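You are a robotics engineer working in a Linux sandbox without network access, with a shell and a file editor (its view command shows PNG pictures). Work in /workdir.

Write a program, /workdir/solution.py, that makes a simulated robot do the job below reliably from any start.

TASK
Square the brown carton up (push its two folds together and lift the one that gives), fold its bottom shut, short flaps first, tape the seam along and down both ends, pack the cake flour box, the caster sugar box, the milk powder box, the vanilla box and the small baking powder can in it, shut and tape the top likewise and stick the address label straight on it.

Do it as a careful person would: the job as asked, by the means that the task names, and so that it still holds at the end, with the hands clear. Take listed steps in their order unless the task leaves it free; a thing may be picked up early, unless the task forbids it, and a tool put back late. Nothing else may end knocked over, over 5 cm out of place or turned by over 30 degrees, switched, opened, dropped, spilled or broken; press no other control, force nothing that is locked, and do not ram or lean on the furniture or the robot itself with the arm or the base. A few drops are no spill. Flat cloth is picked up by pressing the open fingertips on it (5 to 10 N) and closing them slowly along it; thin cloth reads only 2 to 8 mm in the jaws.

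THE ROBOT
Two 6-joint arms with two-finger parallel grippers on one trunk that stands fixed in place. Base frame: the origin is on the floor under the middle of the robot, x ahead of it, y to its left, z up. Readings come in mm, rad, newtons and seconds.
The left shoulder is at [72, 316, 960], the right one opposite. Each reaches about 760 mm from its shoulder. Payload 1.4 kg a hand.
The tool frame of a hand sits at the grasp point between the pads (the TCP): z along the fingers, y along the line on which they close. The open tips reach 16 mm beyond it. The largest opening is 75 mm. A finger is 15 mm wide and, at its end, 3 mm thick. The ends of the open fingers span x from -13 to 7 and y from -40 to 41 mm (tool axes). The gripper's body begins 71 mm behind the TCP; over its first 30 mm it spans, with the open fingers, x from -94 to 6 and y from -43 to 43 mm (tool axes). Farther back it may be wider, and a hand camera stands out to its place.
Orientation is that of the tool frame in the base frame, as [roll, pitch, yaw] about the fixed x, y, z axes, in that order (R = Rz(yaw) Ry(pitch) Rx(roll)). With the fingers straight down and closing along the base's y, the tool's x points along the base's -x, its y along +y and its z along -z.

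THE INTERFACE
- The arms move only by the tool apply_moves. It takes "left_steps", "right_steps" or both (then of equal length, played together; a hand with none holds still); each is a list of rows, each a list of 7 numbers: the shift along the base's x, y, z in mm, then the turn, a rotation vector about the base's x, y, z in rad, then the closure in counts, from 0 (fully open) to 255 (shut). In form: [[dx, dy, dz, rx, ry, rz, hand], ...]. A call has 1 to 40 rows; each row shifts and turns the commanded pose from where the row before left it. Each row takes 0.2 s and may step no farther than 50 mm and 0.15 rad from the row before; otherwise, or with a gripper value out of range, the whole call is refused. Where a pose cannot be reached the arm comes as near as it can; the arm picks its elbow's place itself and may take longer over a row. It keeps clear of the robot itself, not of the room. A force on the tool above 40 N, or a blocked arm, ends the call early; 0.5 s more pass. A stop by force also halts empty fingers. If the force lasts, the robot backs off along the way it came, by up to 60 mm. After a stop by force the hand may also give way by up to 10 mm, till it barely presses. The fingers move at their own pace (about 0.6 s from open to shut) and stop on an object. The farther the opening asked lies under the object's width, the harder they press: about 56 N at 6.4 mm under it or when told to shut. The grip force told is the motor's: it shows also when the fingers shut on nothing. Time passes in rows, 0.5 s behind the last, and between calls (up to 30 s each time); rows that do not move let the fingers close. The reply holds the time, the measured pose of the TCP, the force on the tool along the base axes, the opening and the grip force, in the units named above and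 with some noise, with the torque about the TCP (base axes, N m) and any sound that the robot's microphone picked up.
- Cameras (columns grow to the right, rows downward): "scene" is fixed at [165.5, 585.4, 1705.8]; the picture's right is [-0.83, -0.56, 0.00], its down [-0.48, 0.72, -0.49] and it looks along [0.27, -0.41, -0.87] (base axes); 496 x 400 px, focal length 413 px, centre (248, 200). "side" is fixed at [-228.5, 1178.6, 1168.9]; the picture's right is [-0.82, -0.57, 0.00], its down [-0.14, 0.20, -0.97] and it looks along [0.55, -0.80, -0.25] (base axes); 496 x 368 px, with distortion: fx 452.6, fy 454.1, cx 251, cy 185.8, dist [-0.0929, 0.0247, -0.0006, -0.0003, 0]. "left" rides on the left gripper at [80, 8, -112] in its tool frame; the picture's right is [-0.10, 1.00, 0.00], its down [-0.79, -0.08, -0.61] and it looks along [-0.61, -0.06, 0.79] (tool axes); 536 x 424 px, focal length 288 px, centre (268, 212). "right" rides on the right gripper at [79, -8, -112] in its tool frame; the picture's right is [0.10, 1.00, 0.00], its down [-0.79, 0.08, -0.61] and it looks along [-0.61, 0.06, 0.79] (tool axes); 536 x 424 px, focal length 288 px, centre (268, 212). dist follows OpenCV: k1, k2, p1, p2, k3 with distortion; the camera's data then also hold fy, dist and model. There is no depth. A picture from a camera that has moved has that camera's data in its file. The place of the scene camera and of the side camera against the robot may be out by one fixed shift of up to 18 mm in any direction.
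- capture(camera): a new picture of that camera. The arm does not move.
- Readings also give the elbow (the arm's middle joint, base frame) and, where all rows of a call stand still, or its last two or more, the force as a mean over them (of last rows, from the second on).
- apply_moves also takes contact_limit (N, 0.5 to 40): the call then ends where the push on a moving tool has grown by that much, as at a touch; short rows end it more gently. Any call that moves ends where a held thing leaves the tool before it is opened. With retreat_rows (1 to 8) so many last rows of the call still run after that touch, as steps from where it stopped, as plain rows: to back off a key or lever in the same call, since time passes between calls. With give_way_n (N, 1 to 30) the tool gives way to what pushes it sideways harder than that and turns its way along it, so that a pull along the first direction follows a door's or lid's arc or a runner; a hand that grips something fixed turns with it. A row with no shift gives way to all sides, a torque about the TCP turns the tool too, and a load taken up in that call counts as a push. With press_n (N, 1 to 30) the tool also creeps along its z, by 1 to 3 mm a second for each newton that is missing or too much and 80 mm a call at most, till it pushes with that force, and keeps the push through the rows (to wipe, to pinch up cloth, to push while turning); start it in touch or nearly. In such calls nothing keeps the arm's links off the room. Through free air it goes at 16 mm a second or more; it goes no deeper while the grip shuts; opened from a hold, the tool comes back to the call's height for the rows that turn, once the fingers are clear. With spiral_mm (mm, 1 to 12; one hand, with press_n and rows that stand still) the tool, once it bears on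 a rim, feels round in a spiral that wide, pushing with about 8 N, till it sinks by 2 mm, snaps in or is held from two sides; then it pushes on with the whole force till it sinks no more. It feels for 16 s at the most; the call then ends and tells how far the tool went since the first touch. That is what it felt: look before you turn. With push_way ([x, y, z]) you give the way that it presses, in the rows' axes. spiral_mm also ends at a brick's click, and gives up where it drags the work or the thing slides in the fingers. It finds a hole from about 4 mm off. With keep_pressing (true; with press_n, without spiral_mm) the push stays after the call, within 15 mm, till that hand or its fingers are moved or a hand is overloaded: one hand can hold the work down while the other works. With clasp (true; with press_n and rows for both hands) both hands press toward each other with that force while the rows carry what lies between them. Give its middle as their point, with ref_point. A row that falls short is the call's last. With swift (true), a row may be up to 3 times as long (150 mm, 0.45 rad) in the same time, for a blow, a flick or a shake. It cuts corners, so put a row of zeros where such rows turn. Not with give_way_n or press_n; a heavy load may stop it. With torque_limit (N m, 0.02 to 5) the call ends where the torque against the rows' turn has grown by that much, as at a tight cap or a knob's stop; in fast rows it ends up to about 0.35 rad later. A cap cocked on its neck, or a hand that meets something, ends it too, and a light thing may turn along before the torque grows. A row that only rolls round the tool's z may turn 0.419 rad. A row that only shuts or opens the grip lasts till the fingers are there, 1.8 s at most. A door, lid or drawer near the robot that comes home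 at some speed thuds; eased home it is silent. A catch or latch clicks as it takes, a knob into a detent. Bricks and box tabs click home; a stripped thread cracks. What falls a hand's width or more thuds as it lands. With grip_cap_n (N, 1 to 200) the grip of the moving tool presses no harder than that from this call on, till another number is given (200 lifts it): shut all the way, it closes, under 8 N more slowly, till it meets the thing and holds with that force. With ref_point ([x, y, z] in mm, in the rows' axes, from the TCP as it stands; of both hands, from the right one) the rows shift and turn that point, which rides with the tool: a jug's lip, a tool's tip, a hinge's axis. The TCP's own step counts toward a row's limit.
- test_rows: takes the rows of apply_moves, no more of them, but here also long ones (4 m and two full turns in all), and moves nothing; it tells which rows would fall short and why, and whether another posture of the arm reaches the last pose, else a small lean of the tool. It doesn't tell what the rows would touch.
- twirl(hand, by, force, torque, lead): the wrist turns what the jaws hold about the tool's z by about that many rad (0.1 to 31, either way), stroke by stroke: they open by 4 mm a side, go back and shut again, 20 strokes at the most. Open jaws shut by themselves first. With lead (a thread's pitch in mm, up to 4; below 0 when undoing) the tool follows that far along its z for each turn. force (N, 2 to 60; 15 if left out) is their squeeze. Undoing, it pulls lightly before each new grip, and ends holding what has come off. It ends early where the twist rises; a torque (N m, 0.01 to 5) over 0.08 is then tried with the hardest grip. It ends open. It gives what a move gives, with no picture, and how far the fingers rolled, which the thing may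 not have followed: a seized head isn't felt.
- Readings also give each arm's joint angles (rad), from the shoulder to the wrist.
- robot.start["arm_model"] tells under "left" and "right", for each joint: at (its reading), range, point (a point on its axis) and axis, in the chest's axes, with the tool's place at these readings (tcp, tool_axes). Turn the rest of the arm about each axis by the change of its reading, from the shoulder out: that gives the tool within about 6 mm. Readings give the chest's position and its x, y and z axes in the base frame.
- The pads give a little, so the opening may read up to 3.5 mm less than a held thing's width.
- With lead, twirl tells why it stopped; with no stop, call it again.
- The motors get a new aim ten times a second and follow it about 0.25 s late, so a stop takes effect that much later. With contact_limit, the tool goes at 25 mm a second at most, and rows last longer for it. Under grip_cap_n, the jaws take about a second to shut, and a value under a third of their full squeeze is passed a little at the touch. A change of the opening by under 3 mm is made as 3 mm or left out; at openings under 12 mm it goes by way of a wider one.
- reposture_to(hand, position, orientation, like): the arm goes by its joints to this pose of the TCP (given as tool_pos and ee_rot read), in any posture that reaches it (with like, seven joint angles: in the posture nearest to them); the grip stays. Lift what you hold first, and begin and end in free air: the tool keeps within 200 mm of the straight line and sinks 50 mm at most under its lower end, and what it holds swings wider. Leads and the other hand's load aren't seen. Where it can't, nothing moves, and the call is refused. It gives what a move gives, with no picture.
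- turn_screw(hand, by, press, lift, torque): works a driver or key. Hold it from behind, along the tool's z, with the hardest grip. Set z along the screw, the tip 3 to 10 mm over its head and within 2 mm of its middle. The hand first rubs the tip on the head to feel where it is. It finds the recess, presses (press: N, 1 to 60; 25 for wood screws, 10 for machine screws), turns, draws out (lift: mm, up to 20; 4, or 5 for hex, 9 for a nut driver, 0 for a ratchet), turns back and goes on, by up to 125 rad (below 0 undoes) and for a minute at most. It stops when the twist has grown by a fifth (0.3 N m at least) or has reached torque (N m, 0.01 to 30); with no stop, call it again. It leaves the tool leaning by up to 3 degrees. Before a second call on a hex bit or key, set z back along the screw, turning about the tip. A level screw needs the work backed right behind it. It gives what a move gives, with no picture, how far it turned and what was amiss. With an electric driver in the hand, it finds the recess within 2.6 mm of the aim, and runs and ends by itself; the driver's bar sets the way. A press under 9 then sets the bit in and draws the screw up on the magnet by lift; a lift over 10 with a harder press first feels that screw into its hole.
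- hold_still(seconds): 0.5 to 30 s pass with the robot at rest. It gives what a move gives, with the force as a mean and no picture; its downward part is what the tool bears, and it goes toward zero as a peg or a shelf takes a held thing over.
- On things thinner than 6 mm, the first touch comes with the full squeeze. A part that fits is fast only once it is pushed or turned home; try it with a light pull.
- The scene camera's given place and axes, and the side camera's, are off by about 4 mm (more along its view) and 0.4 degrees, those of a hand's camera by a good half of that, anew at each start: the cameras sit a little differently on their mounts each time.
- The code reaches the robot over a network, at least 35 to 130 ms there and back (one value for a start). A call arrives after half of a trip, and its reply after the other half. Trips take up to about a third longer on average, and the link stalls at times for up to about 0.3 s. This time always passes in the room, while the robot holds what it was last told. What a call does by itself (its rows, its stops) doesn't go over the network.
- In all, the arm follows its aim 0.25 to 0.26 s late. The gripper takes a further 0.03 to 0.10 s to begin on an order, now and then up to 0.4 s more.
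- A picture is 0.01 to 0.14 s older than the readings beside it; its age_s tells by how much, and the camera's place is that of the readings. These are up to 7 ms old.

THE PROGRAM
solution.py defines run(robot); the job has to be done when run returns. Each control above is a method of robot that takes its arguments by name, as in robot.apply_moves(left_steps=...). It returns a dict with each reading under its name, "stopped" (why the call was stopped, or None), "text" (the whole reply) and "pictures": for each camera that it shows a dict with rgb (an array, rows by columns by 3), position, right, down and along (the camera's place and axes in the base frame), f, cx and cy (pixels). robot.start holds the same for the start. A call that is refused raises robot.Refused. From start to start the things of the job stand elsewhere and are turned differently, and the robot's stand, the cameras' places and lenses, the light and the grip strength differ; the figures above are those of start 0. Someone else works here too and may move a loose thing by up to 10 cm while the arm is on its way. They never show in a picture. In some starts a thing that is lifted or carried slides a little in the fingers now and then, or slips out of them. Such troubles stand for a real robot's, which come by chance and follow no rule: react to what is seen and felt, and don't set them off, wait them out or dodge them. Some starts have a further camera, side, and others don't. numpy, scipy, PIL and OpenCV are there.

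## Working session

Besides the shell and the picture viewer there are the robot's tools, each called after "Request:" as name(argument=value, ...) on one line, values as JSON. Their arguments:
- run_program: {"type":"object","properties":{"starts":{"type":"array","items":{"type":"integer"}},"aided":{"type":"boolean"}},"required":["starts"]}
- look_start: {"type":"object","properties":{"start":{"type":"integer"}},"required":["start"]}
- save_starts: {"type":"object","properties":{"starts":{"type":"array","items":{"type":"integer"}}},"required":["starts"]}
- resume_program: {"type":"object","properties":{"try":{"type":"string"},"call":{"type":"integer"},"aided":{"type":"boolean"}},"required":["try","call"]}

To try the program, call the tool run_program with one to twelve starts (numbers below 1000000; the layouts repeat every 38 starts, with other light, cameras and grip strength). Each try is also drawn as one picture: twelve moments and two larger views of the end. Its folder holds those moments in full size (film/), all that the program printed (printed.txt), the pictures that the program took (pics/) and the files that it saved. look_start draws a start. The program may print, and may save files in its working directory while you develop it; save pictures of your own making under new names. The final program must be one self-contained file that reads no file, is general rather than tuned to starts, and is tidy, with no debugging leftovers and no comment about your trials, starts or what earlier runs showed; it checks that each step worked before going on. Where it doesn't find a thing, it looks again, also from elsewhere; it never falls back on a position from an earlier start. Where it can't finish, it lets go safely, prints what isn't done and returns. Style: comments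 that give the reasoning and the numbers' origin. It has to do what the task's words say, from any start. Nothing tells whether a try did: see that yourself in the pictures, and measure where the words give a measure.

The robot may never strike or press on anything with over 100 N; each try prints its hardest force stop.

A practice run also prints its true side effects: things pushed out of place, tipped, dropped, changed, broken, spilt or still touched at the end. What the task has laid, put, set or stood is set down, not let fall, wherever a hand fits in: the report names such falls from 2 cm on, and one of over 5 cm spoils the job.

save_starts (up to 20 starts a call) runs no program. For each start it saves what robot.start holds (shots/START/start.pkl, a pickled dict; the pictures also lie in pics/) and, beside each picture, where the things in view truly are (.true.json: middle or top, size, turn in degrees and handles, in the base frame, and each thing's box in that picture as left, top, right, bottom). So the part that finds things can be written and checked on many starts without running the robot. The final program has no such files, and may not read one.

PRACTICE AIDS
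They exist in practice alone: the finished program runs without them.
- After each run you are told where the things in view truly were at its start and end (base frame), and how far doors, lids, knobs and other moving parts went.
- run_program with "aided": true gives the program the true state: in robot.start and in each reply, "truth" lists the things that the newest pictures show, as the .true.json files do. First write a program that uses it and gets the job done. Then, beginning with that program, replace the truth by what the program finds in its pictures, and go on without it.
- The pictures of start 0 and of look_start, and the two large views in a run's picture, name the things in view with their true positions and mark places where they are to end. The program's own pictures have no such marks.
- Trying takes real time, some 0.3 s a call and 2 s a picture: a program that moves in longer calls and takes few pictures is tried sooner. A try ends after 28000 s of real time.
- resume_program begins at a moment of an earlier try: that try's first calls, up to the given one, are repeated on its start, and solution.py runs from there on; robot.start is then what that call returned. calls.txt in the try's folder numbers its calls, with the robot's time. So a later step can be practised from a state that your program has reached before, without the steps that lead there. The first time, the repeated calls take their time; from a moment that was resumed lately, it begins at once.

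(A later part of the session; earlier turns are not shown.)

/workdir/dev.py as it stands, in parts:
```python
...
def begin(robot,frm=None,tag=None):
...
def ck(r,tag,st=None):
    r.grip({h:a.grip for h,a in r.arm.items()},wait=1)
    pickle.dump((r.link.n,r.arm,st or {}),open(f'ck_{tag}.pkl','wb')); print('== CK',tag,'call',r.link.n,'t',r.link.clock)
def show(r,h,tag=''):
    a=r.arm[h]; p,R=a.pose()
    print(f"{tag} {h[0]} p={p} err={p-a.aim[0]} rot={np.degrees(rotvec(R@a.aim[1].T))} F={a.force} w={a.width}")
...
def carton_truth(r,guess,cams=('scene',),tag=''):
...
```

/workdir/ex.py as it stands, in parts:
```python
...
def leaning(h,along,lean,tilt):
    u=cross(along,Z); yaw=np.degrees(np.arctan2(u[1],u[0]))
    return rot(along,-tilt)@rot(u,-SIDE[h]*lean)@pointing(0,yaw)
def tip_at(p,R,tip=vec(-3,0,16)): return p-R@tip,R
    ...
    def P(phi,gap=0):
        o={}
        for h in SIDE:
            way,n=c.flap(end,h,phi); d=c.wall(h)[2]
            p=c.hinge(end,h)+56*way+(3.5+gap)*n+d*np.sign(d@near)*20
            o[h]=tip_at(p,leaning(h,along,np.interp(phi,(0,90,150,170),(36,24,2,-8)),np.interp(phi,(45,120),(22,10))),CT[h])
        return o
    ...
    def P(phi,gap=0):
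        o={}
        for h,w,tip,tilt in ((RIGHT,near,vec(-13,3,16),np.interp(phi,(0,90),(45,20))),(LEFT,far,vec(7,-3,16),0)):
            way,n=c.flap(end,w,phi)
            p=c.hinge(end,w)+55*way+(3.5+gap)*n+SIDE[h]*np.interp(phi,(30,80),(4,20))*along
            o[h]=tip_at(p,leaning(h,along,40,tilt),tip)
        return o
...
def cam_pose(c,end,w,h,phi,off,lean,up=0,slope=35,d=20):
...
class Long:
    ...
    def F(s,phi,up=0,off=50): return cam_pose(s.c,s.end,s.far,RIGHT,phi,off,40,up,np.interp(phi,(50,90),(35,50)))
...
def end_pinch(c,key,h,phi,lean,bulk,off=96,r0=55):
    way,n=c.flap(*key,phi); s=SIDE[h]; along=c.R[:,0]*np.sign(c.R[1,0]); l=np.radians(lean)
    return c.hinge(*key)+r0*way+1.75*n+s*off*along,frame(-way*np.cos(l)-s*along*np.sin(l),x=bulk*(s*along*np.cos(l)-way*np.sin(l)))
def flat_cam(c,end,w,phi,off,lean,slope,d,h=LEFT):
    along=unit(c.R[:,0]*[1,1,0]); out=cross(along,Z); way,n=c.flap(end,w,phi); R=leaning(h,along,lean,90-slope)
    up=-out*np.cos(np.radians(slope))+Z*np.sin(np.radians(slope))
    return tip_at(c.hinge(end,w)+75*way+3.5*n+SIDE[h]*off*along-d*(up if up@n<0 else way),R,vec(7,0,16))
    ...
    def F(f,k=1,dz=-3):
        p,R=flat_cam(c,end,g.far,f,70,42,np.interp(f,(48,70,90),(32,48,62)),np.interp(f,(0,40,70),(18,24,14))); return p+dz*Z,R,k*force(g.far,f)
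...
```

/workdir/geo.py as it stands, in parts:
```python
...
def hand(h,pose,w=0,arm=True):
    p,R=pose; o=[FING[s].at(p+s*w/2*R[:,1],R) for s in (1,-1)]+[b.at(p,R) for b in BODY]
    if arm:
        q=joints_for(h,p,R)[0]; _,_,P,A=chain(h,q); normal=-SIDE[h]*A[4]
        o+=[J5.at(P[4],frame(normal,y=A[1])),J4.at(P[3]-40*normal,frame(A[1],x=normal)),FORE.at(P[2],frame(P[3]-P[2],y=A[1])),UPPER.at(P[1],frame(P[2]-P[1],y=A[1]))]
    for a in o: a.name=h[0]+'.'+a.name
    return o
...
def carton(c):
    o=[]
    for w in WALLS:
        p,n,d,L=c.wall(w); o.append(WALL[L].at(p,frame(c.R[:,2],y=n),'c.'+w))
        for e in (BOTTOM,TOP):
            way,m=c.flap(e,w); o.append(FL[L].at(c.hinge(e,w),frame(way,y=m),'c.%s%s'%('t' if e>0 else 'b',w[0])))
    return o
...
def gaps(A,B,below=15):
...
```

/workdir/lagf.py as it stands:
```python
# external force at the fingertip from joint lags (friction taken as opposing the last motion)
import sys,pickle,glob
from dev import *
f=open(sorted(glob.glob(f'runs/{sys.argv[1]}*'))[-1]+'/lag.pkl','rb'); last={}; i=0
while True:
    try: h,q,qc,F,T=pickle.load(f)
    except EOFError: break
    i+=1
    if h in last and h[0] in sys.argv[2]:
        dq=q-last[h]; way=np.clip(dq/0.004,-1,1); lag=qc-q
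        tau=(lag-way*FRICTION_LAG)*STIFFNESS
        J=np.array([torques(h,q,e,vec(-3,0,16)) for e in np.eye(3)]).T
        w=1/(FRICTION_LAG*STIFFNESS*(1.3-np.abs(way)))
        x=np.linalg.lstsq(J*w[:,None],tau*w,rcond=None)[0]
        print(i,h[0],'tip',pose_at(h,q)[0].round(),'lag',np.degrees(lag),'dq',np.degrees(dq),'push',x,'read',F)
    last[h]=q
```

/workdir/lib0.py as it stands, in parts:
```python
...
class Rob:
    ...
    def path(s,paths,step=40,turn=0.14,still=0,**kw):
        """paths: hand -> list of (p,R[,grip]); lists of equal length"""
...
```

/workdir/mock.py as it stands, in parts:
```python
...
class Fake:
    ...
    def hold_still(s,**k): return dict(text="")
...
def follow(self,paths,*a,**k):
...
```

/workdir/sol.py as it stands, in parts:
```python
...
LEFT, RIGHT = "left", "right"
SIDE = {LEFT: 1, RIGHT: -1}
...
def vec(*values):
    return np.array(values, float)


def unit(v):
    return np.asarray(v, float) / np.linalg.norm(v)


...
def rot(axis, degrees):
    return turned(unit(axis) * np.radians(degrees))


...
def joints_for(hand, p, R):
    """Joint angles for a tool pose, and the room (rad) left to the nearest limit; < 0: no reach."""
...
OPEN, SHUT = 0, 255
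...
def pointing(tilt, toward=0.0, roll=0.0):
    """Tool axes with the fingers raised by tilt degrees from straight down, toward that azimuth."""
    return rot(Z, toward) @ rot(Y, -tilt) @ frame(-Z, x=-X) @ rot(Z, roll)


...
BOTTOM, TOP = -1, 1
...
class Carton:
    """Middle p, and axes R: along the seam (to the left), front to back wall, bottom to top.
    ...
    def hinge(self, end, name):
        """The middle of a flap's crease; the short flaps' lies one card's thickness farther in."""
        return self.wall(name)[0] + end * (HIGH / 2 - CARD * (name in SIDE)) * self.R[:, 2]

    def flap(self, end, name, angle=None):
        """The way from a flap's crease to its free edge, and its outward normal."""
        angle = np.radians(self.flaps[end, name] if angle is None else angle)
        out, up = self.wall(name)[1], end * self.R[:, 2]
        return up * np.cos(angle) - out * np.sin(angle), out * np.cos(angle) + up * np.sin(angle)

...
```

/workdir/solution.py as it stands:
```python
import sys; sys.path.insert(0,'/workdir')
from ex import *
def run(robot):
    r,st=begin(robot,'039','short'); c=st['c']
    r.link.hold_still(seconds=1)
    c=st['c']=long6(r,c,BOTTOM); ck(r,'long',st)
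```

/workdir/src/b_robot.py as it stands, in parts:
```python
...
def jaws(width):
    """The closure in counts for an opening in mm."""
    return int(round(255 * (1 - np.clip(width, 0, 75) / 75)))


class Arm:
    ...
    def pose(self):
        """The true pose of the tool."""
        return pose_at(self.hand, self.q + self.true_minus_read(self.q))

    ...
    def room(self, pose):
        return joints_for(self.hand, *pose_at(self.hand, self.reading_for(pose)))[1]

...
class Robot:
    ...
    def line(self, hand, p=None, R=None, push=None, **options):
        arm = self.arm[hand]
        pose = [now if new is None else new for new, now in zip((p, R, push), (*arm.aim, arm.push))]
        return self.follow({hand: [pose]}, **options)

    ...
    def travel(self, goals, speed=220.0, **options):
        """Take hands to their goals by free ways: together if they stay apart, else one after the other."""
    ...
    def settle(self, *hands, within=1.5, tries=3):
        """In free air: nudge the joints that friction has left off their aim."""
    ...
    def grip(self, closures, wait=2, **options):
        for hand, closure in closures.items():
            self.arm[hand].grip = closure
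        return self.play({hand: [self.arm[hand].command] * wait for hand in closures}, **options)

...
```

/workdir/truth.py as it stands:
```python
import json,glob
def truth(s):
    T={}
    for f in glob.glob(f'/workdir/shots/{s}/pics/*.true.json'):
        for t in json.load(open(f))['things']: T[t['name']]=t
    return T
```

```bash
cd /workdir
cat >> ex.py <<'E'
def long7(r,c,end,hold=10):
    g=Long(c,end); L,Rr=r.arm[LEFT],r.arm[RIGHT]
    def tell(t):
        d=carton_truth(r,c,tag=t); print('   F',L.force,Rr.force,'err',*[a.pose()[0]-a.aim[0] for a in r.arm.values()]); return d
    def cam(h,f,k=1,gap=0):
        w=g.far if h==LEFT else g.near; off=np.interp(f,(35,80),(0,22))
        if h==LEFT: p,R=flat_cam(c,end,w,f,off+8,38,np.interp(f,(0,45,90),(48,46,70)),15)
        else: p,R=cam_pose(c,end,w,RIGHT,f,off,35,0,np.interp(f,(0,45,90),(56,48,66)),15)
        way,n=c.flap(end,w,min(f,.5*f+10,f-4) if f<50 else f-(90-f)*.35)
        return p+gap*unit(c.flap(end,w,f)[1]+Z),R,-k*(np.interp(f,(0,10,20,30,45,60,90),(0,3.2,6,8,7.8,7,7))*n+np.interp(f,(0,10,45,90),(0,2,2,0))*way)
    def stop(F=0*Z,gap=0):
        way,n=c.flap(end,g.far,0); return (*tip_at(c.hinge(end,g.far)+35*way+(3.5+gap)*n,leaning(LEFT,g.along,55,4),vec(7,-3,16)),-.8*(F@n)*n)
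    def pair(fs,**k): N=[cam(RIGHT,f) for f in fs]; r.follow({RIGHT:N,LEFT:[stop(P[2],-2) for P in N]},speed=40,wait=1,**k)
    for a in (L,Rr): a.grip=SHUT; a.touch=vec(-3,0,10)
    r.travel({RIGHT:cam(RIGHT,0,0,24),LEFT:stop(gap=18)}); r.follow({RIGHT:[cam(RIGHT,0,0,12)],LEFT:[stop(gap=10)]},wait=1); r.settle(*SIDE,tries=2)
    pair([0]); tell('touch')
    pair([10,20,30]); tell('near30'); pair([38,45]); assert tell('near45').flaps[end,g.near]>32
    pair([60,75,90]); tell('near90')
    r.follow({RIGHT:[cam(RIGHT,90,1.8)],LEFT:[stop(gap=16)]},speed=40,wait=1); c=tell('anchor'); g=Long(c,end)
    r.travel({LEFT:cam(LEFT,0,0,24)}); r.line(LEFT,*cam(LEFT,0,0,12),wait=1); r.settle(LEFT,tries=1)
    def alone(fs): F=[cam(LEFT,f) for f in fs]; p,R=Rr.aim; r.follow({LEFT:F,RIGHT:[(p,R,-12.6*Z-.4*P[2]*[1,1,0]) for P in F]},speed=40,wait=1)
    alone([0,10,20,30]); tell('far30'); alone([38,45]); assert tell('far45').flaps[end,g.far]>32
    alone([60,75,90]); tell('far90')
    r.line(LEFT,*cam(LEFT,90,1.5),wait=1); tell('more')
    r.link.hold_still(seconds=hold); tell('set')
    for k in (1,.8,.6,.4): r.follow({h:[cam(h,90,k)] for h in SIDE},wait=2); tell('k%.1f'%k)
    r.follow({h:[cam(h,75,.2),cam(h,55,0),cam(h,48,0,30)] for h in SIDE},speed=60,wait=2)
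    return tell('rest')
E
sed -i 's/long6/long7/' solution.py; python3 -O mock.py 1 | grep -v "  F"
```

```text
MOCK OK calls 20 robot s 38 cpu 1.2
   ! 117 hold_still 
   near pair 300 {'r|carton': 0, 'l|carton': -3}
touch
   near pair 300 {'r|carton': -2, 'l|carton': -3}
near30
   near pair 300 {'r|carton': 1, 'l|carton': -3}
   near pair 300 {'r|carton': -13, 'l|carton': -3}
near90
   near long7 306 {'r|carton': -13}
anchor
   near alone 308 {'l|carton': -15, 'r|carton': -13}
far30
   near alone 308 {'l|carton': -15, 'r|carton': -13}
   near alone 308 {'l|carton': -5, 'r|carton': -13}
far90
   near line 325 {'l|carton': -5}
more
   ! 118 hold_still 
set
   near long7 313 {'l|carton': -5, 'r|carton': -13}
k1.0
   near long7 313 {'l|carton': -5, 'r|carton': -13}
k0.8
   near long7 313 {'l|carton': -5, 'r|carton': -13}
k0.6
   near long7 313 {'l|carton': -5, 'r|carton': -13}
k0.4
   near long7 314 {'l|carton': -3, 'r|carton': -3}
rest
== CK long call 118 t 0.0
```

```bash
cd /workdir; cat > t10.py <<'E'
from ex import *
import geo
c=Carton(vec(418,31,866.3),rot(Z,116)@rot(X,180)); g=Long(c,BOTTOM); end=BOTTOM
for w in SIDE: c.flaps[BOTTOM,w]=90
def cam(h,f):
    w=g.far if h==LEFT else g.near; off=np.interp(f,(35,80),(0,22))
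    if h==LEFT: return flat_cam(c,end,w,f,off+8,38,np.interp(f,(0,45,90),(48,46,70)),15)
    return cam_pose(c,end,w,RIGHT,f,off,35,0,np.interp(f,(0,45,90),(56,48,66)),15)
way,n=c.flap(end,g.far,0); stop=tip_at(c.hinge(end,g.far)+35*way+3.5*n,leaning(LEFT,g.along,55,4),vec(7,-3,16))
for fn,ff in [(f,None) for f in (0,30,45,60,75,90)]+[(90,f) for f in (0,15,30,45,60,75,90)]:
    c.flaps[BOTTOM,g.near]=fn; c.flaps[BOTTOM,g.far]=ff or 0; C=geo.carton(c)
    L=stop if ff is None else cam(LEFT,ff); Rr=cam(RIGHT,fn); HL,HR=geo.hand(LEFT,L),geo.hand(RIGHT,Rr)
    print(fn,ff,round(joints_for(LEFT,*L)[1]*57),round(joints_for(RIGHT,*Rr)[1]*57),geo.gaps(HL+HR,C,14),geo.gaps(HL,HR,25))
E
python3 t10.py
```

```text
0 None 49 55 {'l.finger|c.bb': -3, 'l.rail|c.bb': 0, 'r.finger|c.bf': 0} {}
30 None 49 47 {'l.finger|c.bb': -3, 'l.rail|c.bb': 0, 'r.finger|c.bf': 0} {}
45 None 49 43 {'l.finger|c.bb': -3, 'l.rail|c.bb': 0, 'r.finger|c.bf': 0} {}
60 None 49 53 {'l.finger|c.bb': -3, 'l.rail|c.bb': 0, 'r.finger|c.bf': 0} {}
75 None 49 55 {'l.finger|c.bb': -3, 'r.finger|c.bf': -2, 'l.rail|c.bb': 0} {}
90 None 49 55 {'l.finger|c.bb': -3, 'r.finger|c.bf': -3, 'l.rail|c.bb': 0, 'r.finger|c.br': 3} {}
90 0 66 55 {'r.finger|c.bf': -3, 'l.finger|c.bb': 0, 'r.finger|c.br': 3} {}
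90 15 63 55 {'r.finger|c.bf': -3, 'l.finger|c.bb': 0, 'r.finger|c.br': 3} {}
90 30 58 55 {'r.finger|c.bf': -3, 'l.finger|c.bb': 0, 'r.finger|c.br': 3} {}
90 45 53 55 {'r.finger|c.bf': -3, 'l.finger|c.bb': 0, 'r.finger|c.br': 3, 'r.finger|c.bb': 12} {}
90 60 54 55 {'r.finger|c.bf': -3, 'l.finger|c.bb': -1, 'r.finger|c.br': 3, 'r.finger|c.bb': 8} {}
90 75 55 55 {'r.finger|c.bf': -3, 'l.finger|c.bb': -1, 'r.finger|c.br': 3, 'r.finger|c.bb': 8} {}
90 90 57 55 {'r.finger|c.bf': -3, 'l.finger|c.bb': -2, 'l.finger|c.bl': 3, 'r.finger|c.br': 3, 'l.finger|c.bf': 11, 'r.finger|c.bb': 11} {}
```

```bash
cd /workdir; sed -i 's/leaning(LEFT,g.along,55,4),vec(7,-3,16)),-.8/leaning(LEFT,g.along,55,0),vec(7,-3,16)),-.8/' ex.py;  python3 -O mock.py
```

```text
MOCK OK calls 20 robot s 39 cpu 1.1
```

Request:
resume_program(try="039_start36", call=116, aided=true)

```text
start 36: the program ran to its end; ended at 259 s after 40 calls; force stops 0; side effects: none; picture: runs/047_start36/film.png
truly, at the start (base frame, mm): brown carton middle [423.0, 95.0, 742.0], turned -88.0 degrees; cake flour box middle [457.0, 333.0, 764.0], turned -170.0 degrees; brown carton inside top [379.0, 94.0, 818.0], turned -88.0 degrees; caster sugar box middle [442.0, 417.0, 761.0], turned -170.0 degrees; milk powder box middle [472.0, 500.0, 759.0], turned -170.0 degrees; vanilla box middle [455.0, 566.0, 758.0], turned -170.0 degrees; small baking powder can middle [365.0, 514.0, 764.0], turned -170.0 degrees; address label middle [393.0, -417.0, 823.0], turned -88.0 degrees; brown carton back bottom flap middle [338.0, -57.0, 751.0], turned to 0.0 degrees (shut 90.0, open 0.0); brown carton front bottom flap middle [334.0, 92.0, 742.0], turned to 0.0 degrees (shut 90.0, open 0.0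); brown carton left bottom flap middle [337.0, 128.0, 748.0], turned to 0.0 degrees (shut 90.0, open 0.0); brown carton back wall middle [427.0, -55.0, 751.0], turned to 178.0 degrees (shut 90.0, open 0.0); brown carton left wall middle [422.0, 130.0, 748.0], turned to 2.0 degrees (shut 90.0, open 0.0); brown carton back top flap middle [516.0, -53.0, 751.0], turned to 0.0 degrees (shut 90.0, open 0.0); brown carton front top flap middle [512.0, 97.0, 742.0], turned to 0.0 degrees (shut 90.0, open 0.0); brown carton left top flap middle [507.0, 132.0, 748.0], turned to 0.0 degrees (shut 90.0, open 0.0)
truly, at the end (base frame, mm): brown carton middle [433.0, 35.0, 866.0], turned -45.0 degrees; cake flour box middle [457.0, 333.0, 764.0], turned -170.0 degrees; brown carton inside top [488.0, 89.0, 911.0], turned -45.0 degrees; caster sugar box middle [442.0, 417.0, 761.0], turned -170.0 degrees; milk powder box middle [472.0, 500.0, 759.0], turned -170.0 degrees; vanilla box middle [455.0, 566.0, 758.0], turned -170.0 degrees; small baking powder can middle [365.0, 514.0, 764.0], turned -170.0 degrees; address label middle [393.0, -417.0, 823.0], turned -88.0 degrees; brown carton front bottom flap middle [439.0, 40.0, 955.0], turned to 11.5 degrees (shut 90.0, open 0.0); brown carton back bottom flap middle [531.0, 124.0, 949.0], turned to 33.6 degrees (shut 90.0, open 0.0); brown carton left bottom flap middle [437.0, 138.0, 915.0], turned to 87.6 degrees (shut 90.0, open 0.0); brown carton right bottom flap middle [543.0, 36.0, 914.0], turned to 88.3 degrees (shut 90.0, open 0.0); brown carton back wall middle [546.0, 139.0, 866.0], turned to 92.5 degrees (shut 90.0, open 0.0); brown carton left wall middle [411.0, 166.0, 866.0], turned to 87.5 degrees (shut 90.0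, open 0.0); brown carton right wall middle [569.0, 8.0, 866.0], turned to 87.5 degrees (shut 90.0, open 0.0); brown carton front top flap middle [433.0, 34.0, 778.0], turned to -0.5 degrees (shut 90.0, open 0.0)
truly, parts that move: brown carton back bottom flap turns from 90 (shut) to 0 (open) degrees: 0 at the start, 0 to 49.7 on the way, 33.6 at the end; brown carton front bottom flap turns from 90 (shut) to 0 (open) degrees: 0 at the start, 0 to 33.1 on the way, 11.5 at the end; brown carton left bottom flap turns from 90 (shut) to 0 (open) degrees: 0 at the start, 0 to 92.7 on the way, 87.6 at the end; brown carton back wall turns from 90 (shut) to 0 (open) degrees: 178 at the start, 89.9 to 178 on the way, 92.5 at the end; brown carton left wall turns from 90 (shut) to 0 (open) degrees: 2 at the start, 2 to 90.1 on the way, 87.5 at the end; brown carton back top flap turns from 90 (shut) to 0 (open) degrees: 0 at the start, 0 to 4.7 on the way, 4.7 at the end; brown carton front top flap turns from 90 (shut) to 0 (open) degrees: 0 at the start, -13.2 to 0.6 on the way, -0.5 at the end; brown carton left top flap turns from 90 (shut) to 0 (open) degrees: 0 at the start, 0 to 0 on the way, 0 at the end
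```

```bash
cd /workdir; cat runs/047_start36/log.txt;  python3 lagf.py 047 lr | tail -40 | sed 's/lag.*push/push/'
```

```text
touch #124 p [415.6  31.  866.3] along az 118 el 0 top pitch -90 skew 87.5 bl=84 br=85 tb=1 res 0.4/6
   F [4.8 0.  0.1] [-4.  -1.  -0.1] err [-0.1  0.9 -1.2] [1.  0.5 1.1]
near30 #126 p [417.   30.6 866.3] along az 117 el -0 top pitch -90 skew 89.2 bb=5 bf=23 bl=85 br=85 tb=1 res 0.4/6
   F [ 8.2  2.  -0.5] [-10.8  -4.    0.7] err [-0.6 -0.5 -1.6] [ 0.8 -2.4 -8. ]
near45 #128 p [418.1  31.  866.3] along az 116 el 0 top pitch -90 skew 89.8 bb=7 bf=33 bl=85 br=85 tb=1 res 0.5/6
   F [ 7.4  2.1 -2.8] [-10.8  -3.9   4. ] err [-0.7 -0.2 -1.9] [-6.3 -1.5 -2.7]
near90 #130 p [434.4  38.5 866. ] along az 117 el -0 top pitch -90 skew 89.5 bb=9 bf=29 bl=85 br=85 tf=-10 tb=3 res 0.3/6
   F [ 6.9  1.1 -2.6] [-4.1 -2.3 13.3] err [12.4  6.4 -1.1] [-35.1  -1.8   1.1]
anchor #132 p [436.9  39.7 866. ] along az 117 el 0 top pitch -90 skew 89.5 bb=4 bf=28 bl=85 br=85 tf=-12 tb=5 res 0.4/6
   F [-4.1  0.8 -1.6] [-3.3 -0.9 15.7] err [2.9 2.8 7. ] [-34.1   0.4   0.5]
far30 #137 p [437.7  40.3 865.5] along az 117 el -0 top pitch -90 skew 89.6 bf=28 bb=50 bl=87 br=87 tf=-13 res 0.6/6
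   F [6.3 0.9 5. ] [-6.8 -2.1 16.3] err [-16.1  -7.  -10.9] [-33.2   0.1  -0.1]
far45 #139 p [442.5  42.2 865.5] along az 117 el 0 top pitch -90 skew 90.1 bf=26 bl=85 bb=34 br=85 tf=-13 res 0.8/6
   F [ 5.4 -0.5  5.4] [-6.9 -2.6 15.4] err [-27.7  -8.1 -24. ] [-28.2   1.3  -0.3]
far90 #141 p [467.6  60.  866.5] along az 122 el 0 top pitch -90 skew 89.0 bl=90 bf=13 bb=43 tf=-2 br=87 res 0.7/6
   F [-5.6  1.   5.9] [-1.7 -0.5  0.1] err [-8.6  3.6 -6.3] [-38.1 -37.3 -62.1]
more #143 p [469.9  63.2 866.1] along az 121 el -0 top pitch -90 skew 88.2 bl=92 bf=8 bb=49 tf=-2 br=88 res 0.4/6
   F [-4.5 -1.6  8.4] [-0.9 -0.3  0. ] err [-10.5   3.6 -11.2] [-38.3 -37.6 -62.4]
set #145 p [469.6  63.6 866.1] along az 121 el 0 top pitch -90 skew 88.2 bl=93 bf=7 bb=50 tf=-1 br=88 res 0.6/6
   F [-4.5 -1.6  8.4] [-0.9 -0.3  0. ] err [-10.5   3.6 -11.2] [-38.3 -37.6 -62.4]
k1.0 #147 p [479.   73.3 867.3] along az 126 el -0 top pitch -90 skew 87.4 bl=93 bf=6 bb=50 tf=-1 br=89 res 0.5/5
   F [-0.7  0.1  3.8] [-5.8 -2.7 -1.1] err [ -7.3   6.8 -10.5] [-25.9 -24.6 -43.9]
k0.8 #149 p [480.   73.4 867.2] along az 126 el -0 top pitch -90 skew 87.4 bl=93 bf=6 bb=49 tf=-1 br=89 res 0.5/5
   F [-0.4  0.2  3.2] [-4.9 -2.7 -1.6] err [ -6.4   7.3 -10.3] [-23.9 -22.5 -40.5]
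k0.6 #151 p [481.6  73.8 867.4] along az 127 el -0 top pitch -90 skew 87.4 bl=92 bf=7 bb=47 tf=-1 br=89 res 0.5/5
   F [-0.8  0.7  2. ] [-4.3 -2.3 -1.7] err [-3.7  7.  -8.7] [-20.5 -19.6 -35.5]
k0.4 #153 p [483.3  73.  866.9] along az 128 el -0 top pitch -90 skew 87.4 bl=91 bf=9 bb=42 br=89 tf=-1 res 0.6/5
   F [-0.8  0.7  1. ] [-3.  -1.7 -1.8] err [-0.5  5.3 -5.9] [-15.7 -14.9 -30.2]
rest #155 p [473.8  75.9 866.3] along az 135 el 0 top pitch -90 skew 87.5 bf=12 bb=34 bl=88 br=88 res 0.6/5
   F [-0.   0.  -2.6] [-0.5 -0.7 -2.7] err [-0.3  0.3  1.6] [ 2.1 -0.6 -5.2]
== CK long call 156 t 259.1
3 r tip [ 318.   -1. 1007.] push [-0.4  0.5  1. ] read [-2.3 -0.5 -0.3]
4 l tip [514.  90. 963.] push [ 2.  -1.5 -1.8] read [ 5.1 -0.4 -0.3]
5 l tip [511.  90. 966.] push [-1.5  1.8  1.7] read [5.  0.9 0.1]
6 r tip [ 321.    1. 1010.] push [-0.6  0.3  0.9] read [ 1.2  0.7 -0.4]
7 l tip [510.  90. 970.] push [-0.7  1.   1.2] read [ 1.5  0.6 -1.6]
8 r tip [ 322.    0. 1011.] push [-0.3 -0.1  1.6] read [1.3 0.8 0.7]
9 r tip [ 329.    5. 1005.] push [-0.   0.2  0.4] read [-4.  -1.  -0.1]
10 l tip [499.  85. 967.] push [-0.1 -0.3  0.5] read [4.8 0.  0.1]
11 r tip [366.  19. 988.] push [ 4.3  2.1 -2. ] read [-10.8  -4.    0.7]
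12 l tip [496.  82. 967.] push [-5.1 -1.8  0.4] read [ 8.2  2.  -0.5]
13 r tip [375.  22. 982.] push [ 5.6  2.6 -5.1] read [-10.8  -3.9   4. ]
14 l tip [496.  83. 967.] push [-4.5 -2.5  1. ] read [ 7.4  2.1 -2.8]
15 r tip [367.  12. 940.] push [ 6.3  4.6 -9.4] read [-4.1 -2.3 13.3]
16 l tip [511.  91. 968.] push [-2.7 -2.1 -0.7] read [ 6.9  1.1 -2.6]
17 r tip [367.  13. 938.] push [  4.5  -0.8 -12.5] read [-3.3 -0.9 15.7]
18 l tip [518.  96. 975.] push [-0.6 -0.8  0.1] read [-4.1  0.8 -1.6]
19 l tip [ 526.  100. 1031.] push [ 0.7  0.7 -0.1] read [ 5.3 -2.   1.7]
20 l tip [ 521.  102. 1018.] push [-0.5 -0.1  1. ] read [ 5.4 -0.8  0.9]
21 l tip [ 522.  100. 1020.] push [ 1.8 -1.  -1.6] read [-1.9  1.5 -1.4]
22 l tip [462.  68. 987.] push [-4.4 -1.2 -3.3] read [6.3 0.9 5. ]
23 r tip [369.  13. 938.] push [  6.9   2.8 -14.2] read [-6.8 -2.1 16.3]
24 l tip [435.  64. 962.] push [-2.4  0.1 -2.4] read [ 5.4 -0.5  5.4]
25 r tip [374.  14. 938.] push [  5.4   0.3 -12.4] read [-6.9 -2.6 15.4]
26 l tip [438.  88. 936.] push [-0.1 -0.1 -4. ] read [-5.6  1.   5.9]
27 r tip [367. -22. 873.] push [-0.2 -0.1  0.9] read [-1.7 -0.5  0.1]
28 l tip [435.  88. 930.] push [-0.   0.2 -7.1] read [-4.5 -1.6  8.4]
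29 l tip [439.  91. 932.] push [-0.1 -0.7 -5.5] read [-0.7  0.1  3.8]
30 r tip [397.  -3. 894.] push [0.8 1.1 0.6] read [-5.8 -2.7 -1.1]
31 l tip [440.  91. 932.] push [-0.9 -0.4 -2.2] read [-0.4  0.2  3.2]
32 r tip [399.  -0. 898.] push [1.  0.7 2.1] read [-4.9 -2.7 -1.6]
33 l tip [443.  91. 934.] push [-1.  -0.4 -1. ] read [-0.8  0.7  2. ]
34 r tip [403.   3. 904.] push [0.7 1.3 1.3] read [-4.3 -2.3 -1.7]
35 l tip [447.  89. 938.] push [-0.9 -0.2 -0.6] read [-0.8  0.7  1. ]
36 r tip [407.   7. 910.] push [0.7 0.4 1.7] read [-3.  -1.7 -1.8]
37 l tip [ 472.   80. 1018.] push [-3.1  2.   1.2] read [-0.   0.  -2.6]
38 r tip [ 392.   23. 1007.] push [ 0.  -1.5  1.9] read [-0.5 -0.7 -2.7]
39 l tip [ 472.   80. 1018.] push [-4.8  3.1  3.4] read [-0.1 -0.4 -2.7]
40 r tip [ 392.   23. 1007.] push [-0.9 -0.9  1.7] read [-0.4 -0.9 -2.2]
```

```bash
cd /workdir
cat > t10.py <<'E'
from ex import *
import geo
for px,py,az,z in ((418,31,116,866.3),(430,-40,115,866.3),(430,0,128,866.3),(400,100,110,866.3),(420,0,115,797.5),(480,100,110,797.5)):
  c=Carton(vec(px,py,z),rot(Z,az)@rot(X,180)); g=Long(c,BOTTOM); end=BOTTOM
  for w in SIDE: c.flaps[BOTTOM,w]=90
  print(px,py,az,z)
  for lean in (90,80,70):
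    for w in (g.far,g.near):
      o=[]
      for f in (0,30,55,70,78):
        c.flaps[end,g.far]=45; c.flaps[end,g.near]=0; c.flaps[end,w]=f; C=geo.carton(c)
        L=end_pinch(c,(end,w),LEFT,f,lean,1,off=100,r0=56); HL=geo.hand(LEFT,L,3.5)
        G={k:v for k,v in geo.gaps(HL,C+[geo.BEAM,geo.TABLE],30).items() if k!='l.finger|c.b'+w[0]}
        o.append('%d:%d,%s'%(f,joints_for(LEFT,*L)[1]*57,next(iter(G.items()),'')))
      print(' ',lean,w,*o)
E
python3 t10.py | tr -d "'"
```

```text
418 31 116 866.3
  90 back 0:21, 30:15, 55:2,(l.finger|c.left, 14) 70:-8,(l.finger|c.left, 5) 78:-14,(l.finger|c.left, 0)
  90 front 0:4, 30:11, 55:3,(l.finger|c.bb, 4) 70:-3,(l.finger|c.bb, 4) 78:-7,(l.finger|c.left, -1)
  80 back 0:26, 30:23, 55:12,(l.finger|c.left, 15) 70:0,(l.finger|c.left, 6) 78:-11,(l.finger|c.left, 0)
  80 front 0:13, 30:20,(l.finger|c.bb, 30) 55:21,(l.finger|c.bb, -3) 70:17,(l.finger|c.bb, -4) 78:7,(l.finger|c.left, -1)
  70 back 0:32, 30:28, 55:13,(l.finger|c.bf, 3) 70:6,(l.finger|c.bf, 0) 78:-7,(l.finger|c.bf, -2)
  70 front 0:22, 30:29, 55:16,(l.finger|c.bb, -5) 70:10,(l.finger|c.bb, -8) 78:8,(l.finger|c.bb, -7)
430 -40 115 866.3
  90 back 0:23, 30:17, 55:5,(l.finger|c.left, 14) 70:-2,(l.finger|c.left, 5) 78:-7,(l.finger|c.left, 0)
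  90 front 0:14, 30:14, 55:6,(l.finger|c.bb, 4) 70:1,(l.finger|c.bb, 4) 78:-2,(l.finger|c.left, -1)
  80 back 0:36, 30:30, 55:20,(l.finger|c.left, 15) 70:4,(l.finger|c.left, 6) 78:-3,(l.finger|c.left, 0)
  80 front 0:20, 30:26,(l.finger|c.bb, 30) 55:27,(l.finger|c.bb, -3) 70:15,(l.finger|c.bb, -4) 78:8,(l.finger|c.left, -1)
  70 back 0:41, 30:35, 55:22,(l.finger|c.bf, 3) 70:12,(l.finger|c.bf, 0) 78:0,(l.finger|c.bf, -2)
  70 front 0:29, 30:36, 55:26,(l.finger|c.bb, -5) 70:20,(l.finger|c.bb, -8) 78:18,(l.finger|c.bb, -7)
430 0 128 866.3
  90 back 0:19, 30:13, 55:0,(l.finger|c.left, 14) 70:-10,(l.finger|c.left, 5) 78:-16,(l.finger|c.left, 0)
  90 front 0:8, 30:9,(l.camera|beam, 27) 55:1,(l.finger|c.bb, 4) 70:-7,(l.finger|c.bb, 4) 78:-12,(l.finger|c.left, -1)
  80 back 0:29, 30:18, 55:11,(l.finger|c.left, 15) 70:0,(l.finger|c.left, 6) 78:-11,(l.finger|c.left, 0)
  80 front 0:15, 30:16,(l.finger|c.bb, 30) 55:17,(l.finger|c.bb, -3) 70:6,(l.finger|c.bb, -4) 78:-1,(l.finger|c.left, -1)
  70 back 0:38, 30:25, 55:14,(l.finger|c.bf, 3) 70:9,(l.finger|c.bf, 0) 78:-3,(l.finger|c.bf, -2)
  70 front 0:24, 30:25, 55:25,(l.finger|c.bb, -5) 70:23,(l.finger|c.bb, -8) 78:11,(l.finger|c.bb, -7)
400 100 110 866.3
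  90 back 0:4, 30:5, 55:3,(l.finger|c.left, 14) 70:-7,(l.finger|c.left, 5) 78:-13,(l.finger|c.left, 0)
  90 front 0:3, 30:7, 55:4,(l.finger|c.bb, 4) 70:-1,(l.finger|c.bb, 4) 78:-4,(l.finger|c.left, -1)
  80 back 0:10, 30:15, 55:13,(l.finger|c.left, 15) 70:7,(l.finger|c.left, 6) 78:-7,(l.finger|c.left, 0)
  80 front 0:16, 30:8,(l.finger|c.bb, 30) 55:3,(l.finger|c.bb, -3) 70:1,(l.finger|c.bb, -4) 78:0,(l.finger|c.left, -1)
  70 back 0:20, 30:27, 55:12,(l.finger|c.bf, 3) 70:4,(l.finger|c.bf, 0) 78:-6,(l.finger|c.bf, -2)
  70 front 0:25, 30:15, 55:10,(l.finger|c.bb, -5) 70:0,(l.finger|c.bb, -8) 78:-12,(l.finger|c.bb, -7)
420 0 115 797.5
  90 back 0:4, 30:-6, 55:-19,(l.finger|c.left, 14) 70:-28,(l.finger|c.left, 5) 78:-32,(l.finger|c.left, 0)
  90 front 0:-16, 30:-14, 55:-17,(l.finger|c.bb, 4) 70:-20,(l.finger|c.bb, 4) 78:-22,(l.finger|c.left, -1)
  80 back 0:30, 30:18, 55:-7,(l.finger|c.left, 15) 70:-23,(l.finger|c.left, 6) 78:-31,(l.finger|c.left, 0)
  80 front 0:7, 30:17,(l.finger|c.bb, 30) 55:8,(l.finger|c.bb, -3) 70:-2,(l.finger|c.bb, -4) 78:-8,(l.finger|c.left, -1)
  70 back 0:36, 30:23, 55:5,(l.finger|c.bf, 3) 70:-18,(l.finger|c.bf, 0) 78:-29,(l.finger|c.bf, -2)
  70 front 0:14, 30:25, 55:20,(l.finger|c.bb, -5) 70:14,(l.finger|c.bb, -8) 78:12,(l.finger|c.bb, -7)
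480 100 110 797.5
  90 back 0:7, 30:7, 55:-3,(l.finger|c.left, 14) 70:-10,(l.finger|c.left, 5) 78:-13,(l.finger|c.left, 0)
  90 front 0:-5, 30:0, 55:-1,(l.finger|c.bb, 4) 70:-3,(l.finger|c.bb, 4) 78:-4,(l.finger|c.left, -1)
  80 back 0:12, 30:17, 55:15,(l.finger|c.left, 15) 70:-2,(l.finger|c.left, 6) 78:-11,(l.finger|c.left, 0)
  80 front 0:17, 30:10,(l.finger|c.bb, 30) 55:4,(l.finger|c.bb, -3) 70:1,(l.finger|c.bb, -4) 78:0,(l.finger|c.left, -1)
  70 back 0:21, 30:28, 55:23,(l.finger|c.bf, 3) 70:-1,(l.finger|c.bf, 0) 78:-13,(l.finger|c.bf, -2)
  70 front 0:25, 30:15, 55:9,(l.finger|c.bb, -5) 70:3,(l.finger|c.bb, -8) 78:-14,(l.finger|c.bb, -7)
```

```bash
cd /workdir; cat > t10.py <<'E'
from ex import *
import geo
end=BOTTOM
for px,py,az,z in ((418,31,116,866.3),(450,-40,112,866.3),(420,0,115,797.5),(460,-40,112,797.5),(480,100,110,797.5)):
  c=Carton(vec(px,py,z),rot(Z,az)@rot(X,180)); g=Long(c,BOTTOM)
  for w in SIDE: c.flaps[BOTTOM,w]=90
  print(px,py,az,z)
  for w in (g.near,g.far):
   for h in SIDE:
    for bulk in (1,-1):
      o=[]
      for lean in (30,45,55,62,70,78,86):
        best=-1
        for f in range(0,80,5):
            L=end_pinch(c,(end,w),h,f,lean,bulk,off=100,r0=58)
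            if joints_for(h,*L)[1]<.09: break
            best=f
        o.append('%d:%d'%(lean,best))
      if any(not k.endswith('-1') for k in o): print(' ','near' if w==g.near else 'far ',h[0],bulk,*o)
E
python3 t10.py
```

```text
418 31 116 866.3
  near l 1 30:45 45:65 55:75 62:75 70:75 78:75 86:65
  near r 1 30:0 45:-1 55:-1 62:-1 70:-1 78:-1 86:-1
  near r -1 30:0 45:0 55:-1 62:-1 70:-1 78:-1 86:-1
  far  l 1 30:75 45:75 55:75 62:70 70:70 78:65 86:60
450 -40 112 866.3
  near l 1 30:40 45:70 55:75 62:75 70:75 78:75 86:75
  far  l 1 30:75 45:75 55:75 62:75 70:75 78:70 86:65
420 0 115 797.5
  near l 1 30:60 45:75 55:75 62:75 70:75 78:65 86:-1
  near r 1 30:10 45:5 55:-1 62:-1 70:-1 78:-1 86:-1
  near r -1 30:10 45:5 55:5 62:0 70:-1 78:-1 86:-1
  far  l 1 30:75 45:70 55:65 62:60 70:55 78:45 86:25
460 -40 112 797.5
  near l 1 30:50 45:70 55:75 62:75 70:75 78:75 86:45
  near r 1 30:5 45:0 55:-1 62:-1 70:-1 78:-1 86:-1
  near r -1 30:5 45:0 55:-1 62:-1 70:-1 78:-1 86:-1
  far  l 1 30:75 45:75 55:70 62:65 70:60 78:55 86:40
480 100 110 797.5
  near l 1 30:35 45:45 55:50 62:55 70:65 78:55 86:70
  near r 1 30:5 45:5 55:5 62:5 70:5 78:5 86:-1
  near r -1 30:5 45:10 55:10 62:10 70:10 78:5 86:-1
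  far  l 1 30:70 45:70 55:65 62:65 70:65 78:60 86:55
  far  l -1 30:70 45:70 55:70 62:70 70:-1 78:-1 86:-1
```

```bash
cd /workdir; cat >> ex.py <<'E'
def roll_flap(r,c,end,w,lean,most=75,hold=10,F=5):
    a=r.arm[LEFT]; P=lambda f:end_pinch(c,(end,w),LEFT,f,lean,1,off=97,r0=57); f0=c.flaps[end,w]
    top=max(f for f in range(0,most+1,2) if all(a.room(P(g))>.08 for g in range(0,f+1,6)) and a.room(P(f))>.08)
    back=lambda Q,d:(Q[0]-d*Q[1][:,2],Q[1])
    a.grip=jaws(32); a.touch=0*Z; r.travel({LEFT:back(P(f0),55)}); r.line(LEFT,*back(P(f0),45),wait=1); r.settle(LEFT,tries=2)
    r.line(LEFT,*P(f0),speed=70,wait=1); r.grip({LEFT:SHUT},wait=5); carton_truth(r,c,tag='pinched'); print(a.width,top)
    r.follow({LEFT:[(*P(f0),-F*Z)]+[P(f) for f in np.linspace(f0,40,5)[1:]]},speed=60,wait=1); carton_truth(r,c,tag='40'); show(r,LEFT)
    r.follow({LEFT:[P(f) for f in np.linspace(40,top,5)[1:]]},speed=60,wait=1); carton_truth(r,c,tag='top'); show(r,LEFT)
    r.link.hold_still(seconds=hold); rest=.6*top
    r.follow({LEFT:[P((top+rest)/2),(*P(rest),0*Z)]},speed=70); r.grip({LEFT:jaws(30)},wait=3); r.line(LEFT,*back(P(rest),50),wait=1)
    return carton_truth(r,c,tag='rest')
E
cat > solution.py <<'E'
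import sys; sys.path.insert(0,'/workdir')
from ex import *
def run(robot):
    r,st=begin(robot,'039','short'); c=st['c']; g=Long(c,BOTTOM)
    r.travel({RIGHT:(vec(300,-330,1050),pointing(20,0))})
    c=roll_flap(r,c,BOTTOM,g.near,76); c=st['c']=roll_flap(r,c,BOTTOM,g.far,55); ck(r,'long',st)
E
python3 -O mock.py 1
```

```text
MOCK OK calls 20 robot s 46 cpu 1.2
pinched
0.0 74
   near roll_flap 322 {'l|carton': -2}
40
 l p=[339.3 102.8 961.4] err=[ 0.  0. -0.] rot=[ 0. -0.  0.] F=[-0.4 -0.9 -2. ] w=0.0
   near roll_flap 323 {'l|carton': 5}
top
 l p=[356.4 111.2 934. ] err=[ 0.  0. -0.] rot=[ 0. -0.  0.] F=[-0.4 -0.9 -2. ] w=0.0
   ! 117 hold_still 
rest
pinched
0.0 74
   near roll_flap 322 {'l|carton': -2}
40
 l p=[411.6 135.6 961.5] err=[-0. -0. -0.] rot=[ 0.  0. -0.] F=[-0.4 -0.9 -2. ] w=0.0
   near roll_flap 323 {'l|carton': -9}
top
 l p=[394.6 127.1 934.1] err=[-0. -0. -0.] rot=[-0.  0. -0.] F=[-0.4 -0.9 -2. ] w=0.0
   ! 118 hold_still 
   near roll_flap 325 {'l|carton': -10}
rest
== CK long call 118 t 0.0
```

Request:
resume_program(try="039_start36", call=116, aided=true)

```text
start 36: the program ran to its end; ended at 276 s after 33 calls; force stops 0; side effects: none; picture: runs/048_start36/film.png
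truly, at the start (base frame, mm): brown carton middle [423.0, 95.0, 742.0], turned -88.0 degrees; cake flour box middle [457.0, 333.0, 764.0], turned -170.0 degrees; brown carton inside top [379.0, 94.0, 818.0], turned -88.0 degrees; caster sugar box middle [442.0, 417.0, 761.0], turned -170.0 degrees; milk powder box middle [472.0, 500.0, 759.0], turned -170.0 degrees; vanilla box middle [455.0, 566.0, 758.0], turned -170.0 degrees; small baking powder can middle [365.0, 514.0, 764.0], turned -170.0 degrees; address label middle [393.0, -417.0, 823.0], turned -88.0 degrees; brown carton back bottom flap middle [338.0, -57.0, 751.0], turned to 0.0 degrees (shut 90.0, open 0.0); brown carton front bottom flap middle [334.0, 92.0, 742.0], turned to 0.0 degrees (shut 90.0, open 0.0); brown carton left bottom flap middle [337.0, 128.0, 748.0], turned to 0.0 degrees (shut 90.0, open 0.0); brown carton back wall middle [427.0, -55.0, 751.0], turned to 178.0 degrees (shut 90.0, open 0.0); brown carton left wall middle [422.0, 130.0, 748.0], turned to 2.0 degrees (shut 90.0, open 0.0); brown carton back top flap middle [516.0, -53.0, 751.0], turned to 0.0 degrees (shut 90.0, open 0.0); brown carton front top flap middle [512.0, 97.0, 742.0], turned to 0.0 degrees (shut 90.0, open 0.0); brown carton left top flap middle [507.0, 132.0, 748.0], turned to 0.0 degrees (shut 90.0, open 0.0)
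truly, at the end (base frame, mm): brown carton middle [382.0, -7.0, 866.0], turned -53.0 degrees; cake flour box middle [457.0, 333.0, 764.0], turned -170.0 degrees; caster sugar box middle [442.0, 417.0, 761.0], turned -170.0 degrees; milk powder box middle [472.0, 500.0, 759.0], turned -170.0 degrees; vanilla box middle [455.0, 566.0, 758.0], turned -170.0 degrees; small baking powder can middle [365.0, 514.0, 764.0], turned -170.0 degrees; address label middle [393.0, -417.0, 823.0], turned -88.0 degrees; brown carton left bottom flap middle [399.0, 99.0, 916.0], turned to 85.4 degrees (shut 90.0, open 0.0); brown carton left wall middle [376.0, 129.0, 866.0], turned to 90.6 degrees (shut 90.0, open 0.0); brown carton back bottom flap middle [490.0, 76.0, 951.0], turned to 28.5 degrees (shut 90.0, open 0.0); brown carton front bottom flap middle [403.0, 8.0, 946.0], turned to 41.5 degrees (shut 90.0, open 0.0); brown carton back wall middle [504.0, 87.0, 866.0], turned to 89.4 degrees (shut 90.0, open 0.0); brown carton left top flap middle [376.0, 129.0, 782.0], turned to 0.0 degrees (shut 90.0, open 0.0); brown carton right bottom flap middle [487.0, -20.0, 915.0], turned to 86.8 degrees (shut 90.0, open 0.0); brown carton back top flap middle [504.0, 86.0, 778.0], turned to 1.1 degrees (shut 90.0, open 0.0); brown carton front top flap middle [383.0, -7.0, 778.0], turned to 1.4 degrees (shut 90.0, open 0.0)
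truly, parts that move: brown carton back bottom flap turns from 90 (shut) to 0 (open) degrees: 0 at the start, 0 to 51.7 on the way, 28.5 at the end; brown carton front bottom flap turns from 90 (shut) to 0 (open) degrees: 0 at the start, -0.1 to 72.7 on the way, 41.5 at the end; brown carton left bottom flap turns from 90 (shut) to 0 (open) degrees: 0 at the start, 0 to 88.6 on the way, 85.4 at the end; brown carton back wall turns from 90 (shut) to 0 (open) degrees: 178 at the start, 88 to 178 on the way, 89.4 at the end; brown carton left wall turns from 90 (shut) to 0 (open) degrees: 2 at the start, 2 to 92 on the way, 90.6 at the end; brown carton back top flap turns from 90 (shut) to 0 (open) degrees: 0 at the start, 0 to 1.4 on the way, 1.1 at the end; brown carton front top flap turns from 90 (shut) to 0 (open) degrees: 0 at the start, 0 to 1.4 on the way, 1.4 at the end; brown carton left top flap turns from 90 (shut) to 0 (open) degrees: 0 at the start, 0 to 0 on the way, 0 at the end
```

```bash
cd /workdir; cat $(ls -d runs/* | tail -1)/log.txt
```

```text
pinched #124 p [415.8  31.6 866.3] along az 117 el 0 top pitch -90 skew 88.5 bl=84 br=85 res 0.6/6
2.4 74
40 #126 p [417.7  31.3 866.7] along az 116 el -0 top pitch -90 skew 90.1 bl=85 bf=38 br=86 res 0.6/6
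 l p=[337.5 100.2 957.9] err=[-1.8 -2.6 -3.6] rot=[ 0.6 -1.  -1.1] F=[-2.9 -0.6  4.8] w=2.7
top #128 p [418.   31.3 866.4] along az 117 el 0 top pitch -90 skew 90.0 bl=89 bf=72 br=89 tb=1 res 0.5/7
 l p=[353.3 108.  932. ] err=[-3.1 -3.1 -2.1] rot=[ 0.3 -0.4 -1. ] F=[-2.  -1.2  5.9] w=2.4
rest #133 p [419.4  33.2 866.4] along az 117 el 0 top pitch -90 skew 88.5 bl=88 bf=42 br=85 tb=1 res 0.7/7
pinched #139 p [417.   30.8 866.3] along az 118 el 0 top pitch -90 skew 88.5 bb=1 bl=88 bf=42 br=85 tb=1 res 0.6/6
2.7 74
40 #141 p [415.   29.6 866.3] along az 118 el 0 top pitch -90 skew 89.5 bl=87 bb=40 bf=42 br=86 res 0.6/6
 l p=[409.  133.  962.5] err=[-1.9 -2.7  0.7] rot=[-0.6  0.4 -0.7] F=[0.8 1.  6.1] w=2.7
top #143 p [436.7  -3.  905. ] along az 114 el -13 top pitch -68 skew 89.1 bl=87 bb=52 bf=42 br=88 tb=1 res 0.5/6
 l p=[390.4 101.8 970.6] err=[ -3.5 -25.2  36.2] rot=[-11.8  -4.2  -4.7] F=[-3.3 -0.5 13.6] w=2.7
rest #148 p [427.   28.8 866.4] along az 127 el 0 top pitch -90 skew 90.6 bl=85 bb=28 bf=42 br=87 tb=1 tf=1 res 0.6/7
== CK long call 149 t 276.0
```

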